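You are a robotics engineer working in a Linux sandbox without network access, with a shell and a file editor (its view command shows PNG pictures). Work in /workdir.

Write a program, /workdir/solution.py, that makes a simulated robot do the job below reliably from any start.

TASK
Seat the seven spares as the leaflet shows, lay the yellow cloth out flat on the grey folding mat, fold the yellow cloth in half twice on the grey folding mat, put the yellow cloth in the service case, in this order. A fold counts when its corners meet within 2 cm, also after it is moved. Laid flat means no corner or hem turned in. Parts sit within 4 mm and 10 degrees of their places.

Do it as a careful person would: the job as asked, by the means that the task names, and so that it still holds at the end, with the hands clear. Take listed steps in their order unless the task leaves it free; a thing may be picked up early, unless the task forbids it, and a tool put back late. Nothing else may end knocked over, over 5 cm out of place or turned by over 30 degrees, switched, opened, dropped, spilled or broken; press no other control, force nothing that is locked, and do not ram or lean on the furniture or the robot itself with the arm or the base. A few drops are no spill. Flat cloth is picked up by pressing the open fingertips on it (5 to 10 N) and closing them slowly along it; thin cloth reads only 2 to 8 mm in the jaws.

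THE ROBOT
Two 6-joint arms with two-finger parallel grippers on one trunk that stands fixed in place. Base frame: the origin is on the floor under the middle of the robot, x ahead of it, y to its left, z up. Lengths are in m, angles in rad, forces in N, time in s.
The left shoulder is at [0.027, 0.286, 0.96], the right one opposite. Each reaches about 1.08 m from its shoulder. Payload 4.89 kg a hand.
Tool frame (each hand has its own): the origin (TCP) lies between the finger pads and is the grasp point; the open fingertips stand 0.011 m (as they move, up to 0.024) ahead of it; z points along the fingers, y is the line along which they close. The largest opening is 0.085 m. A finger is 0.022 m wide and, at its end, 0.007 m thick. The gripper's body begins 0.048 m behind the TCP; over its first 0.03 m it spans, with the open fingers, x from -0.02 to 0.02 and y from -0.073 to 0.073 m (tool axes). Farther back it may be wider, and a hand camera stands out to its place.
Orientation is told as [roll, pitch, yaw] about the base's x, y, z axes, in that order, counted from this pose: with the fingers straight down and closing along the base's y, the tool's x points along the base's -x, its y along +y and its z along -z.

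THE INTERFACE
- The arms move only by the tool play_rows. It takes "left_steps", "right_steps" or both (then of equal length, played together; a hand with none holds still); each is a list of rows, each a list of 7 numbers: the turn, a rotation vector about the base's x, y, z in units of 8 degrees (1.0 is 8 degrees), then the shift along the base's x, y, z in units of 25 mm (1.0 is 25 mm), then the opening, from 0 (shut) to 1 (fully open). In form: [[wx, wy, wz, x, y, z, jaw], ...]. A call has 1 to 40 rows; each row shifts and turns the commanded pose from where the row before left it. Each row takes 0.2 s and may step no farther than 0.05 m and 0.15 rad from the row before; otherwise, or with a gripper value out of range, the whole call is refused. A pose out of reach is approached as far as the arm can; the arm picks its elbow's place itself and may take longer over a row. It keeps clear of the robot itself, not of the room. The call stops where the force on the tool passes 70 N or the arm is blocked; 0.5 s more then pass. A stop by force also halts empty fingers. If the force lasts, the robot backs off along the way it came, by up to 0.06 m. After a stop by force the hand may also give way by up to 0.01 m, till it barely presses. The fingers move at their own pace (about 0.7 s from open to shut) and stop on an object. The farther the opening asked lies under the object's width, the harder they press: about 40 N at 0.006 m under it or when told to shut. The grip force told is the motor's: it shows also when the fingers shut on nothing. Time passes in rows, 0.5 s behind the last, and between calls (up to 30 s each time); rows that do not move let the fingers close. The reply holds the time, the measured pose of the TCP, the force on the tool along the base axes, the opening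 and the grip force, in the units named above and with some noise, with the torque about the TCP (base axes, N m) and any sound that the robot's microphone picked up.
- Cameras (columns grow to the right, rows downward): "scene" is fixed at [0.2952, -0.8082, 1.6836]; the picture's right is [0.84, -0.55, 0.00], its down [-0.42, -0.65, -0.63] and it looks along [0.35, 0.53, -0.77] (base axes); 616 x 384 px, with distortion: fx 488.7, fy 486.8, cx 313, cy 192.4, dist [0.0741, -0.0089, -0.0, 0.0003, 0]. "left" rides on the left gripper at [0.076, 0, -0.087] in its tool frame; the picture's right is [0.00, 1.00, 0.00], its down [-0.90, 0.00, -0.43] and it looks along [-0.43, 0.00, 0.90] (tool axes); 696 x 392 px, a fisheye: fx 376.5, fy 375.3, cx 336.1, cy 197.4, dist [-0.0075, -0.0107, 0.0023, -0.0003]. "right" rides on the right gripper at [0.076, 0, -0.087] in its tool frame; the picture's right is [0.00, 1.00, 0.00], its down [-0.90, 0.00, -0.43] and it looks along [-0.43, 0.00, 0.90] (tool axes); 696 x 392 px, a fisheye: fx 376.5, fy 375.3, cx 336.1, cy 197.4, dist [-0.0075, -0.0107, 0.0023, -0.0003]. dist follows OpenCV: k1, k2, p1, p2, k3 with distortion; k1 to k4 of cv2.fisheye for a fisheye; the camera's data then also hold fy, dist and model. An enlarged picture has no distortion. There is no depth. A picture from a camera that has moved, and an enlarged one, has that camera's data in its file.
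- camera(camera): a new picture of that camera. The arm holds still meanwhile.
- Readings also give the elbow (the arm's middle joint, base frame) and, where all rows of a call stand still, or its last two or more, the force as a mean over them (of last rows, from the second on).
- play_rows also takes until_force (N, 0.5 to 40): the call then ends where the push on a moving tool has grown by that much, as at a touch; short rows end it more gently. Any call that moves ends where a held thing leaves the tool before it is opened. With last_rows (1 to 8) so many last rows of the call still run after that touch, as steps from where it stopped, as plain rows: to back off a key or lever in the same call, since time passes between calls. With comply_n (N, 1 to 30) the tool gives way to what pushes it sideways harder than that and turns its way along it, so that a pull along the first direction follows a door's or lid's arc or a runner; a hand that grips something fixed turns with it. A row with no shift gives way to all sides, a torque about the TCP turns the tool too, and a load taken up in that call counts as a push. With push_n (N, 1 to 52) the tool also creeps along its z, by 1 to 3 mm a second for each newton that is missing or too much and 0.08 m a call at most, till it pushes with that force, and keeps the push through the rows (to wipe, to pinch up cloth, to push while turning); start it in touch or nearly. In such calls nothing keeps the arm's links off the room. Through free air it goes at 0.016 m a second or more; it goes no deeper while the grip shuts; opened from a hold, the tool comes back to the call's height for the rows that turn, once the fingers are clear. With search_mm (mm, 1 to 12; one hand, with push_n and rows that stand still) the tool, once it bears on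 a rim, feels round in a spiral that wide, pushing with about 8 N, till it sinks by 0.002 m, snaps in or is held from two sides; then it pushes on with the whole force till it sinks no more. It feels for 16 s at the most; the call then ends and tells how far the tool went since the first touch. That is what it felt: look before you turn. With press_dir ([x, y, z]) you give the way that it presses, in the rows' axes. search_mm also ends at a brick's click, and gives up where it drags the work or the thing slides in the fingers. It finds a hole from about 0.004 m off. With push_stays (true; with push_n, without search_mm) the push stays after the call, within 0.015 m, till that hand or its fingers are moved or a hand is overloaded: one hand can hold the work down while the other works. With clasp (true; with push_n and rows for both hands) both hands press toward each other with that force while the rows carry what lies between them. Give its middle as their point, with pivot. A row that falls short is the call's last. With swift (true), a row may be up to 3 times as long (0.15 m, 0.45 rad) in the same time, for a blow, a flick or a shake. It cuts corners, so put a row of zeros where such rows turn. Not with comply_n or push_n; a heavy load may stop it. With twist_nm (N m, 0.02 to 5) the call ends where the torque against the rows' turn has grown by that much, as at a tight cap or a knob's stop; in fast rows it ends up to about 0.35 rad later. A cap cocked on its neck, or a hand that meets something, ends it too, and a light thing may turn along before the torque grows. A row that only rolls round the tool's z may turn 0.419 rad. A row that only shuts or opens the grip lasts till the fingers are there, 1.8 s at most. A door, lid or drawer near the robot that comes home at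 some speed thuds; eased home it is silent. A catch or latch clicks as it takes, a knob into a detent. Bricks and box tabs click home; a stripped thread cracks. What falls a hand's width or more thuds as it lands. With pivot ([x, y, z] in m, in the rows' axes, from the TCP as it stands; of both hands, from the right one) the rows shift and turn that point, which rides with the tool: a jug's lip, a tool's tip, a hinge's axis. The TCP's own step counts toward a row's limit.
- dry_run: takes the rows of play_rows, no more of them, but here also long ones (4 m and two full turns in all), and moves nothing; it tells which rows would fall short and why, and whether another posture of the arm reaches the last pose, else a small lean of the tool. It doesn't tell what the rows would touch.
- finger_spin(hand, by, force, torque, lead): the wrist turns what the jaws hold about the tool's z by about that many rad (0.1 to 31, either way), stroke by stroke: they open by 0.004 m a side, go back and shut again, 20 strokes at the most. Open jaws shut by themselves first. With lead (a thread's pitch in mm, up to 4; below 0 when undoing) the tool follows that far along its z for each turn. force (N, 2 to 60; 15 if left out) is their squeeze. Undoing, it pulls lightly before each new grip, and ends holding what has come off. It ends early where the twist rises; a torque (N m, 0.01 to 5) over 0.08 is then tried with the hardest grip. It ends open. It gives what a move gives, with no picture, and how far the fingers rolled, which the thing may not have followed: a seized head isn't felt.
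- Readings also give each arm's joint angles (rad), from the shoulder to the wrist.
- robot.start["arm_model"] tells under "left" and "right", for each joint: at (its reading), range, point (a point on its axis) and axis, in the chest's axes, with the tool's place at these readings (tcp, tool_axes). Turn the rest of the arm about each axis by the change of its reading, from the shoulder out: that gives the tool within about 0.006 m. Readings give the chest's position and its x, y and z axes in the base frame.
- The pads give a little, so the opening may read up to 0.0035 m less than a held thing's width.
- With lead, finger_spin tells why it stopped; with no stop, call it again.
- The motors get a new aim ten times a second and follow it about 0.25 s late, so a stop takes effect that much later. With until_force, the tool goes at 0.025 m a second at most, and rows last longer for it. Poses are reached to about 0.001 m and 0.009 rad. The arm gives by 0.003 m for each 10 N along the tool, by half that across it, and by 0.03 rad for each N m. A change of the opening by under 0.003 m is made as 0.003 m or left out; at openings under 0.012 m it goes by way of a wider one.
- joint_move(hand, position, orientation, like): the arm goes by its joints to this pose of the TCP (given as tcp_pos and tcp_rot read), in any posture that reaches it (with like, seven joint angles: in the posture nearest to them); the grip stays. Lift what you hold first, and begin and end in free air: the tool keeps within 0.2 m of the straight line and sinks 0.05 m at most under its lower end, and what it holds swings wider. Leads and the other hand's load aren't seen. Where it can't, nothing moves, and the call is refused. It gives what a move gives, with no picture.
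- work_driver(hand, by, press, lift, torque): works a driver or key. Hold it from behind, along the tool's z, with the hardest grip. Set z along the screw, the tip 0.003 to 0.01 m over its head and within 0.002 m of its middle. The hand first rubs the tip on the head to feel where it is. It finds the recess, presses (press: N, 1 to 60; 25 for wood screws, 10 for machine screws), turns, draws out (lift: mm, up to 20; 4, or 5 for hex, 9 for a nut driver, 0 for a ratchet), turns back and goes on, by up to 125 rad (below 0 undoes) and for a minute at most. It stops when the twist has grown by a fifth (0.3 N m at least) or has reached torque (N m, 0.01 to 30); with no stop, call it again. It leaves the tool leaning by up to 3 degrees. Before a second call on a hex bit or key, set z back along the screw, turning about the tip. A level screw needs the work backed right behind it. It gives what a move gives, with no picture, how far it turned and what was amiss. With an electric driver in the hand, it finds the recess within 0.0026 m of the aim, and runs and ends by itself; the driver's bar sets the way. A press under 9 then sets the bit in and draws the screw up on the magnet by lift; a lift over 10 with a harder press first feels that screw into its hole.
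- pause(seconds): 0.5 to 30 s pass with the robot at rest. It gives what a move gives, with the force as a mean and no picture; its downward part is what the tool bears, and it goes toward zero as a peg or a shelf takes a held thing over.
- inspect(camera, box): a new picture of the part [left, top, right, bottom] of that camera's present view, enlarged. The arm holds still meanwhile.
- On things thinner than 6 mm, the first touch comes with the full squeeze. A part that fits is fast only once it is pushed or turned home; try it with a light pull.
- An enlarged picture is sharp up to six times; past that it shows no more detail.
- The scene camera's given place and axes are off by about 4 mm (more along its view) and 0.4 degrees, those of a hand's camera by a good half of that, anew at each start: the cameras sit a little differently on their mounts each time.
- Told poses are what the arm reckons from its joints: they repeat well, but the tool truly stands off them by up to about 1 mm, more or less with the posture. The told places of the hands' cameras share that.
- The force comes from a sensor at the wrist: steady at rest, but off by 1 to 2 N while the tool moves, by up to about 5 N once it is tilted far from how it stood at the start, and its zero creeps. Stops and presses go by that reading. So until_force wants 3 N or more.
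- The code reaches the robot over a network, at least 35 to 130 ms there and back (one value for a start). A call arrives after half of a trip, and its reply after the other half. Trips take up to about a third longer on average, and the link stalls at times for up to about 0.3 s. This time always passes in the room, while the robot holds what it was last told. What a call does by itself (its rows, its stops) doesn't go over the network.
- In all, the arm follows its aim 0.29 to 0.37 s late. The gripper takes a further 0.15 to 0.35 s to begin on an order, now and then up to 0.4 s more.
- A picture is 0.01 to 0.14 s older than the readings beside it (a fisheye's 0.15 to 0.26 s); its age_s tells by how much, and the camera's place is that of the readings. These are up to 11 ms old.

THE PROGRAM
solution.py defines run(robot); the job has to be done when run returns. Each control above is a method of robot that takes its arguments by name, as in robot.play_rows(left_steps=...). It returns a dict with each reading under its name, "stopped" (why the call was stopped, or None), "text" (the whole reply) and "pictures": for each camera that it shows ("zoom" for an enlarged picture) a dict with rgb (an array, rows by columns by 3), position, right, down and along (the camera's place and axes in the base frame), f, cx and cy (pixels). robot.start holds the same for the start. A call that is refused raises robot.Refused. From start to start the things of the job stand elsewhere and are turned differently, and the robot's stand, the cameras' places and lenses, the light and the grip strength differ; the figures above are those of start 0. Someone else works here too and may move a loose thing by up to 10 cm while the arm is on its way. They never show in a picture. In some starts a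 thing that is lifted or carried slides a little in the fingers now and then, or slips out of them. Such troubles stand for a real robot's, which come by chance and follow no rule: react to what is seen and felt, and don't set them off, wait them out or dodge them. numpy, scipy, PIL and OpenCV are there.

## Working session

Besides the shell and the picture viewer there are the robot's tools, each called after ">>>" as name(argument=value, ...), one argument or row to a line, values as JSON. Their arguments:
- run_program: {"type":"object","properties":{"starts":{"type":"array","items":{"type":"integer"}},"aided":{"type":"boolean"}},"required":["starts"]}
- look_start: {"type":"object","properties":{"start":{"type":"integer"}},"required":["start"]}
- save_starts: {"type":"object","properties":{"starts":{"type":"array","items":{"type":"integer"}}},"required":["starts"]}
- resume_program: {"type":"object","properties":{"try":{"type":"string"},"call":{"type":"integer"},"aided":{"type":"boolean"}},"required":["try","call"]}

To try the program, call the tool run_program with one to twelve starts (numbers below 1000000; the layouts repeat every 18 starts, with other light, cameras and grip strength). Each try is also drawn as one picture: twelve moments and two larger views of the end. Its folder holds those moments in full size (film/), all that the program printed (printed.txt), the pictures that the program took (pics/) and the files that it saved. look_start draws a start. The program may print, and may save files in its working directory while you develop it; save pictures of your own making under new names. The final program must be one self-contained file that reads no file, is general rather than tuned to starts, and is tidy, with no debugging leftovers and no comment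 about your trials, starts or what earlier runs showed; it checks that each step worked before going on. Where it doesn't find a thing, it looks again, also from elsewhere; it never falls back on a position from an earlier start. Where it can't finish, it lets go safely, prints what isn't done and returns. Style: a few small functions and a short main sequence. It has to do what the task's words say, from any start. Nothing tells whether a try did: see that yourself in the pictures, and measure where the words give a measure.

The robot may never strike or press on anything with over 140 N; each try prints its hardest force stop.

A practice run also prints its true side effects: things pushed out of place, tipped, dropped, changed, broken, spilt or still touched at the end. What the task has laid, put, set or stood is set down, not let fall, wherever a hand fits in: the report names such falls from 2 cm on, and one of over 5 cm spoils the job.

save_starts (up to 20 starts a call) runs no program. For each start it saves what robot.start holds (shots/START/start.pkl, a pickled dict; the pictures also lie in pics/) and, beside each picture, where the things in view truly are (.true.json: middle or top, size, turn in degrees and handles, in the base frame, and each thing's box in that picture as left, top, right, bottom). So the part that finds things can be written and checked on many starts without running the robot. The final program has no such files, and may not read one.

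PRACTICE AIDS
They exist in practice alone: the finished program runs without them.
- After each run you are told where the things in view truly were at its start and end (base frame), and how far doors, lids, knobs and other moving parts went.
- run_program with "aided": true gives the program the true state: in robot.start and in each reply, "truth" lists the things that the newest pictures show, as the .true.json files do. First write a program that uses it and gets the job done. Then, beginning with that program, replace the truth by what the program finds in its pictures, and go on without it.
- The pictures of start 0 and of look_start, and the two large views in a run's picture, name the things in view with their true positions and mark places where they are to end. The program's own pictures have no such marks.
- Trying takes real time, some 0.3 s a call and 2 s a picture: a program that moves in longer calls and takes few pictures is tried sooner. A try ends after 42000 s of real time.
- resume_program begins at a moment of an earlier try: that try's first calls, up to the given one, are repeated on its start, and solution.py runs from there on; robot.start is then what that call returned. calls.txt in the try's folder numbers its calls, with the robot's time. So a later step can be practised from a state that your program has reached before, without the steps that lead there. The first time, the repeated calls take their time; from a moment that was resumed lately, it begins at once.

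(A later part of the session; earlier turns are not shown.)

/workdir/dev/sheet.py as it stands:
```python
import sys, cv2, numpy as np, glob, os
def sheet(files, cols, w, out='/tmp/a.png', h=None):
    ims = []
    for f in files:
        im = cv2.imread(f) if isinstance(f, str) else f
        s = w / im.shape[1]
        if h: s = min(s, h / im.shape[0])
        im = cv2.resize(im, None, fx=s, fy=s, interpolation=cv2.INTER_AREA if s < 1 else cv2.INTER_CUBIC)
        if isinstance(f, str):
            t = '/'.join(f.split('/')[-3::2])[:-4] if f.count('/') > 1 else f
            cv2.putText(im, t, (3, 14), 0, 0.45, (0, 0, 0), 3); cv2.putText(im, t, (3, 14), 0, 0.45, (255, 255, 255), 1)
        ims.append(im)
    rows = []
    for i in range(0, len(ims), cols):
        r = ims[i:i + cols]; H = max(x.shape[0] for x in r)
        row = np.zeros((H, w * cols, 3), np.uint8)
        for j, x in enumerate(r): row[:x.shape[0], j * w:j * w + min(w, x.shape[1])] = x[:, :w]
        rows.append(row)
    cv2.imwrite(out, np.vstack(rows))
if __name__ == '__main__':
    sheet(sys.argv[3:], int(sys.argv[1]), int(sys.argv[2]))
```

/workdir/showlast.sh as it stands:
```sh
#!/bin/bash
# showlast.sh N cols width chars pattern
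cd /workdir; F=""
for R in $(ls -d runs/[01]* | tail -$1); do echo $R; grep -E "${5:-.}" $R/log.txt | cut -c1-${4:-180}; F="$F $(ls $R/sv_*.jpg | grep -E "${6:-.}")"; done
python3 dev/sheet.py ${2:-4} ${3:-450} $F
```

>>> resume_program(
  try="128_start117",
  call=266,
  aided=true,
)

```text
start 117: the program ran to its end; ended at 549 s after 40 calls; force stops 0; side effects: none; picture: runs/131_start117/film.png
truly, at the start (base frame, m): oil bottle middle [0.596, -0.418, 0.782], turned -74.0 degrees; grease pot middle [0.727, -0.577, 0.762], turned 83.0 degrees; filter cartridge middle [0.535, -0.46, 0.764], turned -36.0 degrees; spare relay middle [0.771, -0.384, 0.762], turned -3.0 degrees; shock absorber middle [0.689, -0.383, 0.77], turned -36.0 degrees; suction cup middle [0.827, -0.437, 0.761], turned 128.0 degrees; suction cup middle [0.541, -0.405, 0.761], turned -92.0 degrees; yellow cloth middle [0.605, 0.3, 0.759], its own corners [[0.655, 0.361, 0.741], [0.65, 0.301, 0.741], [0.519, 0.244, 0.741], [0.649, 0.259, 0.741]], 24% lying open; grey folding mat top [0.688, 0.043, 0.742], turned -90.0 degrees; case top [0.611, -0.25, 0.744], turned -90.0 degrees; service case middle [0.67, -0.25, 0.752], turned -90.0 degrees
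truly, at the end (base frame, m): oil bottle middle [0.596, -0.418, 0.782], turned -74.0 degrees; grease pot middle [0.727, -0.577, 0.762], turned 83.0 degrees; filter cartridge middle [0.535, -0.46, 0.764], turned -36.0 degrees; spare relay middle [0.771, -0.384, 0.762], turned -3.0 degrees; shock absorber middle [0.689, -0.383, 0.77], turned -36.0 degrees; suction cup middle [0.827, -0.437, 0.761], turned 128.0 degrees; suction cup middle [0.541, -0.405, 0.761], turned -92.0 degrees; yellow cloth middle [0.61, -0.256, 0.752], its own corners [[0.664, -0.314, 0.746], [0.67, -0.31, 0.745], [0.667, -0.313, 0.756], [0.673, -0.317, 0.751]], 24% lying open; grey folding mat top [0.688, 0.043, 0.742], turned -90.0 degrees; case top [0.611, -0.25, 0.744], turned -90.0 degrees; service case middle [0.67, -0.25, 0.752], turned -90.0 degrees; yellow plug middle [0.662, 0.714, 0.747], turned -90.0 degrees
```

>>> resume_program(
  try="128_start117",
  call=266,
  aided=true,
)

```text
start 117: the program ran to its end; ended at 548 s after 40 calls; force stops 0; side effects: none; picture: runs/132_start117/film.png
truly, at the start (base frame, m): oil bottle middle [0.596, -0.418, 0.782], turned -74.0 degrees; grease pot middle [0.727, -0.577, 0.762], turned 83.0 degrees; filter cartridge middle [0.535, -0.46, 0.764], turned -36.0 degrees; spare relay middle [0.771, -0.384, 0.762], turned -3.0 degrees; shock absorber middle [0.689, -0.383, 0.77], turned -36.0 degrees; suction cup middle [0.827, -0.437, 0.761], turned 128.0 degrees; suction cup middle [0.541, -0.405, 0.761], turned -92.0 degrees; yellow cloth middle [0.605, 0.3, 0.759], its own corners [[0.655, 0.361, 0.741], [0.65, 0.301, 0.741], [0.519, 0.244, 0.741], [0.649, 0.259, 0.741]], 24% lying open; grey folding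 mat top [0.688, 0.043, 0.742], turned -90.0 degrees; case top [0.611, -0.25, 0.744], turned -90.0 degrees; service case middle [0.67, -0.25, 0.752], turned -90.0 degrees
truly, at the end (base frame, m): oil bottle middle [0.596, -0.418, 0.782], turned -74.0 degrees; grease pot middle [0.727, -0.577, 0.762], turned 83.0 degrees; filter cartridge middle [0.535, -0.46, 0.764], turned -36.0 degrees; spare relay middle [0.771, -0.384, 0.762], turned -3.0 degrees; shock absorber middle [0.689, -0.383, 0.77], turned -36.0 degrees; suction cup middle [0.827, -0.437, 0.761], turned 128.0 degrees; suction cup middle [0.541, -0.405, 0.761], turned -92.0 degrees; yellow cloth middle [0.61, -0.256, 0.752], its own corners [[0.663, -0.316, 0.747], [0.666, -0.28, 0.745], [0.67, -0.314, 0.757], [0.673, -0.318, 0.752]], 24% lying open; grey folding mat top [0.688, 0.043, 0.742], turned -90.0 degrees; case top [0.611, -0.25, 0.744], turned -90.0 degrees; service case middle [0.67, -0.25, 0.752], turned -90.0 degrees; yellow plug middle [0.662, 0.714, 0.747], turned -90.0 degrees
```

```bash
cd /workdir; ./showlast.sh 2 5 380 190 'VARIANT|GAPS|shut|pinch|tighten|hung|lay|rel|edge|Error' 'rel|_right|case'
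```

```text
runs/131_start117
VARIANT s=117, op='s', bite=0.055, snap=2, sweep=0.005, rel=[(-0.01, 0.022, 0, -25), (-0.003, 0.01, 0, -25), (-0.03, 0.01, 0.04, -25)]
   GAPS [8, 9, 8, 8, 4, 10] 2d [8, 8, 6, 8, 2, 10] z [2. 0. 5. 2.] 0.25
   edge right [2.]
   GAPS [6, 9, 6, 8, 3, 9] 2d [6, 8, 5, 8, 1, 9] z [1. 0. 4. 1.] 0.25
   GAPS [9, 7, 13, 8, 7, 15] 2d [7, 7, 6, 7, 1, 11] z [ 6.  1. 13. 10.] 0.24
   GAPS [2, 8, 12, 10, 10, 10] 2d [1, 6, 2, 8, 3, 8] z [ 2.  0. 12.  7.] 0.21
   side 29 lay [[[0.668, -0.292, 0.776], [0.669, -0.291, 0.761], [0.667, -0.295, 0.791], [0.672, -0.301, 0.784]]]
 30  539s(  95) rel      right p=[ 0.6208 -0.2687  0.7893] a=[  0.  -0. -25.] w=0.0091 F=[ 0.2  0.6 -0.9] g=30 T=[-0.14  0.06 -0.02]
   side 31 rel [[[0.668, -0.29, 0.768], [0.669, -0.295, 0.754], [0.667, -0.286, 0.784], [0.671, -0.295, 0.78]]]
   GAPS [15, 11, 31, 13, 17, 26] 2d [5, 10, 9, 6, 4, 2] z [25. 11. 41. 37.] 0.18
 32  541s( 103) rel      right p=[ 0.6214 -0.2617  0.777 ] a=[ -0.   0. -25.] w=0.0091 F=[ 0.   0.7 -1.1] g=30 T=[-0.18  0.03  0.01]
   side 33 rel [[[0.668, -0.284, 0.757], [0.669, -0.292, 0.746], [0.668, -0.279, 0.773], [0.672, -0.288, 0.769]]]
   GAPS [14, 11, 30, 13, 17, 24] 2d [8, 10, 13, 6, 5, 5] z [14.  3. 30. 26.] 0.2
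 34  543s( 109) rel      right p=[ 0.6212 -0.2719  0.7831] a=[ -0.   0. -25.] w=0.0401 F=[-0.2  0.9 -1.3] g=0 T=[-0.21  0.03  0.01]
   side 35 rel [[[0.663, -0.313, 0.747], [0.67, -0.31, 0.745], [0.674, -0.292, 0.777], [0.673, -0.316, 0.755]]]
   GAPS [8, 33, 37, 13, 38, 12] 2d [8, 24, 18, 10, 24, 7] z [ 4.  2. 34. 12.] 0.24
   GAPS [7, 9, 12, 11, 10, 10] 2d [7, 7, 4, 9, 3, 8] z [ 3.  2. 13.  8.] 0.24
runs/132_start117
VARIANT s=117, op='s', bite=0.055, snap=2, sweep=0.008, rel=[(-0.013, 0.016, 0, 0), (0, 0.008, 0, 0), (-0.035, 0.008, 0.04, 0)]
   GAPS [8, 9, 8, 8, 4, 10] 2d [8, 8, 6, 8, 2, 10] z [2. 0. 5. 2.] 0.25
   edge right [2.]
   GAPS [6, 9, 6, 8, 3, 9] 2d [6, 8, 5, 8, 1, 9] z [1. 0. 4. 1.] 0.25
   GAPS [9, 7, 13, 8, 7, 15] 2d [7, 6, 5, 7, 3, 11] z [ 7.  1. 13. 10.] 0.23
   GAPS [3, 9, 12, 11, 10, 11] 2d [2, 6, 4, 10, 5, 10] z [ 2.  0. 11.  5.] 0.21
   side 29 lay [[[0.664, -0.298, 0.776], [0.668, -0.29, 0.767], [0.666, -0.3, 0.79], [0.67, -0.305, 0.785]]]
 30  538s( 102) rel      right p=[ 0.621  -0.2819  0.7817] a=[ 0. -0.  0.] w=0.0097 F=[ 0.6  0.1 -0.4] g=30 T=[-0.02  0.1  -0.01]
   side 31 rel [[[0.664, -0.297, 0.757], [0.668, -0.288, 0.747], [0.666, -0.299, 0.77], [0.67, -0.304, 0.765]]]
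   GAPS [14, 8, 26, 12, 13, 24] 2d [10, 6, 11, 9, 3, 16] z [14.  4. 27. 22.] 0.2
 32  540s( 111) rel      right p=[ 0.6208 -0.269   0.7746] a=[ 0. -0. -0.] w=0.0097 F=[0.9 0.  0.4] g=30 T=[-0.03  0.11  0.01]
   side 33 rel [[[0.664, -0.287, 0.754], [0.668, -0.285, 0.745], [0.666, -0.286, 0.765], [0.671, -0.291, 0.76]]]
   GAPS [10, 9, 20, 10, 11, 16] 2d [4, 7, 2, 8, 2, 7] z [11.  2. 22. 17.] 0.2
 34  542s( 118) rel      right p=[ 0.62   -0.2829  0.7718] a=[-0.  0. -0.] w=0.0401 F=[ 0.8  0.6 -0.5] g=0 T=[-0.07  0.14 -0.01]
   side 35 rel [[[0.665, -0.314, 0.752], [0.666, -0.283, 0.745], [0.67, -0.312, 0.764], [0.674, -0.316, 0.758]]]
   GAPS [32, 8, 35, 11, 13, 36] 2d [31, 6, 29, 9, 5, 34] z [ 9.  2. 21. 15.] 0.23
   GAPS [36, 7, 36, 11, 12, 39] 2d [36, 5, 34, 10, 7, 39] z [ 4.  2. 14.  9.] 0.24
```

View /tmp/a.png

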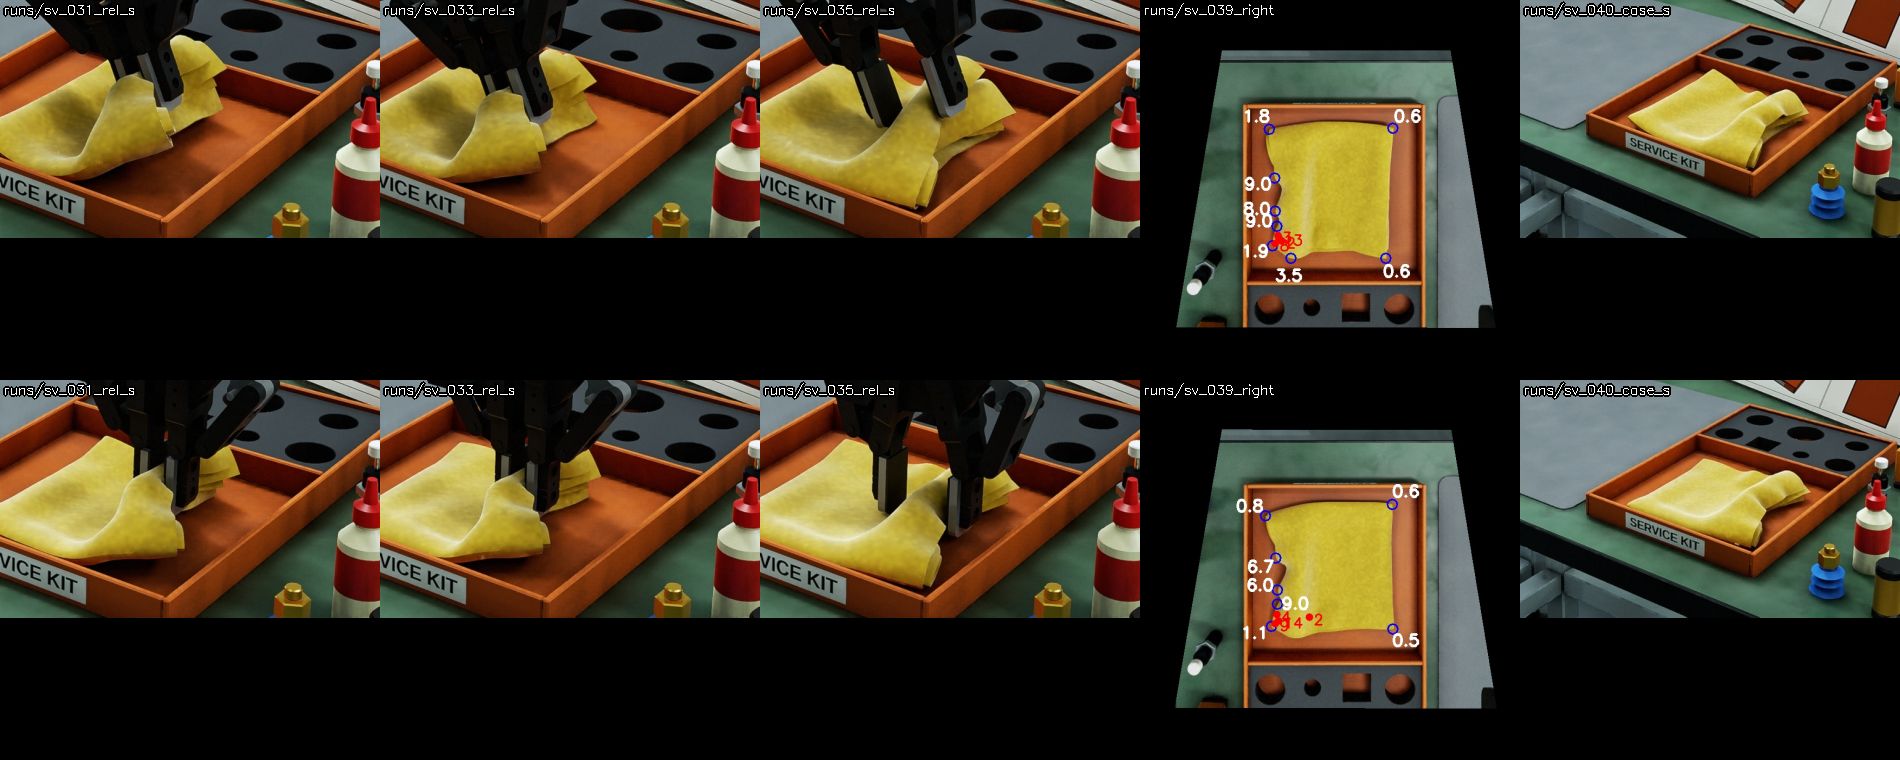

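```bash
cd /workdir && wc -l src/*.py && cat src/f_fold.py
```

```text
   203 src/a_base.py
   135 src/b_see.py
   466 src/c_spares.py
   182 src/d_see.py
   482 src/e_flat.py
   129 src/f_fold.py
    17 src/m_cal.py
    13 src/m_cloth.py
    14 src/m_drop.py
   237 src/m_e1.py
    21 src/m_e2.py
    13 src/m_flat.py
    37 src/m_g1.py
    31 src/m_g2.py
    37 src/m_h1.py
    33 src/m_h2.py
    14 src/m_spares.py
    19 src/m_t1.py
    33 src/m_t2.py
    22 src/m_t3.py
    37 src/m_u1.py
    42 src/m_u2.py
    23 src/m_u3.py
    14 src/m_u4.py
    35 src/m_v1.py
    12 src/m_v2.py
    39 src/m_v3.py
    16 src/m_v4.py
    50 src/m_w1.py
    46 src/m_w2.py
    12 src/m_w3.py
     6 src/m_w4.py
    35 src/m_w5.py
    29 src/m_w6.py
    31 src/m_x1.py
    28 src/m_x2.py
    22 src/m_x3.py
    30 src/m_x4.py
    26 src/m_x5.py
    33 src/m_y1.py
    49 src/m_y2.py
    25 src/m_y3.py
    20 src/m_y4.py
    22 src/m_y5.py
    18 src/m_z1.py
    40 src/m_z2.py
    31 src/m_z3.py
    37 src/m_z4.py
    26 src/m_z5.py
     2 src/state.py
    54 src/x_dev.py
   187 src/x_e.py
   112 src/x_g.py
    47 src/x_prim.py
    27 src/x_s.py
    20 src/x_u.py
    23 src/x_v.py
    52 src/x_w.py
  3496 total


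# ---------------------------------------------------------------- folding and stowing the cloth

def drape(arms, scene, grips, near):
    """Lift the cloth by the ridge that both hands hold, so that its halves hang together, and draw it down toward the left.
    Its hems land on the table; only then is its near end, which reaches near beyond the right hand, drawn out over the edge."""
    span = grips['left'][0].at - grips['right'][0].at
    start = grips['right'][0].at + span / 2
    end = np.array([scene.brink - overhang(scene) + norm(span) / 2 + near, scene.mat[1] + np.clip(0.03 - 0.3 * scene.mat[1], -0.005, 0.03)])

    def ridge(middle, turn=0):
        return {hand: (Tip(middle + SIDE[hand] * norm(span) / 2 * along(turn), along(turn + 90)), turn, pitch)
                for hand, (_, _, pitch) in grips.items()}

    crease, early = ridge(end), ridge(end + [0.03, 0])
    arms.move(fingers(ridge(start, heading(span)), 0, 0.15, step=0.015), fingers(early, 0.195, 0.15, 0, 25), step=0.02)
    arms.say('up', *HANDS)  #D
    if has_cloth(arms, *HANDS):
        path = (0.175, 0.135, 25, 0.03), (0.127, 0.1, 25, 0.03), (0.09, 0.068, 25, 0.027), (0.055, 0.04, 32, 0.014), (0.023, 0.014, 45, 0)
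        arms.move(*[fingers(ridge(end + [x, 0]), inside, z, 0, slant) for inside, z, slant, x in path], step=0.015)
        arms.say('draped', *HANDS)  #D
        arms.move(fingers(crease, 0.023, 0.014, 0.04, 45, n=4), each(HANDS, 5), fingers(crease, -0.014, 0.014, 0.04, 45, n=5),
                  each(HANDS, 3), fingers(crease, -0.014, 0.06, 0.04, 20))


def fold_once(arms, scene, cloth):
    """Fold the flat cloth along its middle line from far to near; its near end comes to lie just over the table's edge."""
    near_right, far_right, far_left, near_left = corners_of(cloth)
    far, near = (far_right + far_left) / 2, (near_right + near_left) / 2
    yaw = heading(far - near)
    for part in np.linspace(0.04, 0.11, 8):
        pitch = lean('left', np.r_[hem_at(far, near, part).at, MAT_TOP + 0.06], yaw, level=True)[0]
        if pitch <= 3:
            break
    log('   far grip', part, pitch)  #D
    grips = dict(left=(hem_at(far, near, part), yaw, pitch), right=(hem_at(far, near, 0.96), yaw, pitch))
    if gather(arms, grips):
        drape(arms, scene, grips, 0.04 * CLOTH)


def fold_again(arms, scene, cloth):
    """Take both layers of the doubled cloth's near end by their faces and lay them on its far end."""
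    near_right, far_right, far_left, near_left = corners_of(cloth)
    grip = hem_grip(near_left[1] - P.crease, near_right[1] + 0.016)
    slant = take_faces(arms, scene, grip)
    if slant:
        edge, shift, end = scene.brink, far_right[1] - near_right[1], far_right[0] - P.short
        middle, last = (edge + end) / 2, least_slant(grip, end, shift, -20)
        path = ((edge + 0.012, 0.035, slant), (edge + 0.05, 0.08, 0.6 * slant), (middle, 0.1, 0.2 * slant),
                (middle + 0.055, 0.075, last / 3), (end - 0.02, 0.04, 0.7 * last), (end, 0.014, last))
        arms.move(*[on_hem(grip, *pose, 0, shift * (pose[0] - edge) / (end - edge)) for pose in path], step=0.012)
        arms.say('over', *HANDS)  #D
        if SNAP: snap(arms, 'right', np.r_[end, grip['right'][0], 0.75], 0.05, 'over')  #D
        arms.move(each(HANDS, w=0.06), each(HANDS, 3), each(HANDS, 3, by=[0, 0, 0.05]))


def stow(arms, scene, cloth):
    """Pinch all four hems together, not far from the corners, and draw the cloth over the case's wall into its large compartment."""
    stand_by(arms, 'left', scene)
    scene.case = find_case(arms, scene.filled, scene.case)
    tip, bite = hem_at(*corners_of(cloth)[:2], P.part), P.bite
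    grip = {'right': (tip, heading(tip.out) + 90)}
    goal = {'right': (Tip(placed([-0.059 + 0.135 * (P.part - 0.5), -0.072], scene.case), along(scene.case[2] - 90)), scene.case[2])}
    if pinch(arms, grip, bite, P.thick):
        arms.move(fingers(grip, bite - 0.012, 0.04), fingers(goal, 0.16, 0.04), fingers(goal, bite - 0.007 - P.sweep, 0.035), step=0.012)
        arms.say('stowed', 'right')  #D
        if SNAP: sideview(arms, np.r_[placed([-0.059, 0], scene.case), 0.76], 'lay', 0.12)  #D
        for more, z, opening, slant in P.rel:
            arms.move(fingers(goal, bite + more, z, opening, slant, n=4), each(goal, 2))
            if SNAP > 1: arms.say('rel', 'right'); sideview(arms, np.r_[placed([-0.03, -0.05], scene.case), 0.76], 'rel', 0.06); truth_gaps(arms)  #D
        arms.move(each(goal, 2), each(goal, 6, by=[0, 0, 0.06]))


def has_shape(cloth, deep, across, slack=0.012):
    """Whether the cloth covers just the rectangle that it should: layers that are out of line stand out of it."""
    misses = sides_of(corners_of(cloth)) - [deep, across, deep, across]
    log('   SHAPE', (misses * 1000).round(1), 'fill %.3f' % (cloth.area * CLOTH ** 2 / (across * deep)), 'tips', np.round([tip.flaw for tip in cloth.tips], 1))  #D
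    return abs(misses).max() < slack and cloth.area * CLOTH ** 2 > (deep - slack) * (across - slack)


def folds_seen(cloth, scene):
    """How often the cloth lies neatly folded: 0, 1 or 2 times on the mat, 3 for twice in the case; None if in no such way."""
    if cloth.area < 0.4 and abs(local(cloth.outline, scene.case) + [0.059, 0]).max() < 0.095:
        return 3 if has_shape(cloth, 0.14, 0.14, 0.02) else None
    if cloth.area < 0.4:
        return 2 if in_place(cloth, scene) and has_shape(cloth, 0.14, 0.14) else None
    if cloth.area < 0.7:
        log('   hang', ((scene.brink - corners_of(cloth)[[0, 3], 0]) * 1000).round())  #D
        ready = abs(scene.brink - corners_of(cloth)[[0, 3], 0] - overhang(scene)).max() < 0.01
        return 1 if has_shape(cloth, 0.276, 0.139) and ready else None
    return 0 if lies_flat(cloth, scene) else None


def pack_cloth(arms, scene):
    """Flatten, fold twice and stow the cloth. A step that changed nothing is repeated; after one that spoilt it, all begins anew."""
    at = placed([0, 0.28], scene.mat)
    for _ in range(P.rounds):
        cloth, stage = flatten(arms, scene, at), 0
        log('FLAT', arms.n, round(arms.reading['clock'])); truth_gaps(arms)  #D
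        for _ in range(7):
            (fold_once, fold_again, stow)[stage](arms, scene, cloth)
            release(arms)
            cloth = find_cloth(arms, scene, placed(*[([-0.1, -0.05], scene.mat), ([-0.03, -0.05], scene.mat), ([-0.059, 0], scene.case)][stage]))
            seen, at = folds_seen(cloth, scene), cloth.outline.mean(0)
            log(('FOLD1', 'FOLD2', 'STOW')[stage], seen, arms.n, round(arms.reading['clock'])); truth_gaps(arms)  #D
            if SNAP: sideview(arms, np.r_[at, 0.75], 'f%d' % stage, 0.15 if stage == 0 else 0.1)  #D
            close_up(arms, cloth, [[0, 1], [1], [1]][stage], 'c%d' % stage)  #D
            if seen is None and cloth.area < (0.62, 0.34, 0)[stage] and P.force: seen = stage + 1  #D
            if seen not in (stage, stage + 1):
                break
            if seen == 3:
                return
            stage = seen
    raise Unfinished('the cloth could not be folded and stowed')
SNAP = 1; P = SimpleNamespace(rounds=1, force=1, hang=0.018, hang17=0.008, brink=0.35, turns=2, corner=0.021, lay=0, sweep=0, rel=[(0, 0.014, 0, 0), (-0.02, 0.014, 0.04, 0)], bite=0.047, thick=0.005, snap=1, part=0.58, raised=0.005, crease=0.022, short=0.021)  #D


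def truth_gaps(arms):  #D
    for t in arms.thing('yellow cloth'):  #D
        C = np.array(t['own_corners']); P = (0, 1), (2, 3), (1, 2), (3, 0), (0, 2), (1, 3)  #D
        log('   GAPS', [round(norm(C[i] - C[j]) * 1000) for i, j in P], '2d', [round(norm((C[i] - C[j])[:2]) * 1000) for i, j in P], 'z', ((C[:, 2] - 0.743) * 1000).round(), t['lies_open'])  #D


def close_up(arms, cloth, ks, tag):  #D
    h = 'left' if arms.pos('left')[2] > arms.pos('right')[2] else 'right'  #D
    for k in ks:  #D
        at = corners_of(cloth)[k]; pic = arms.look(h, np.r_[at, 0.748], 0.05)  #D
        pickle.dump((pic, at, corners_of(cloth), arms.thing('yellow cloth')), open('cu_%03d_%s_%d.pkl' % (arms.n, tag, k), 'wb'))  #D
```

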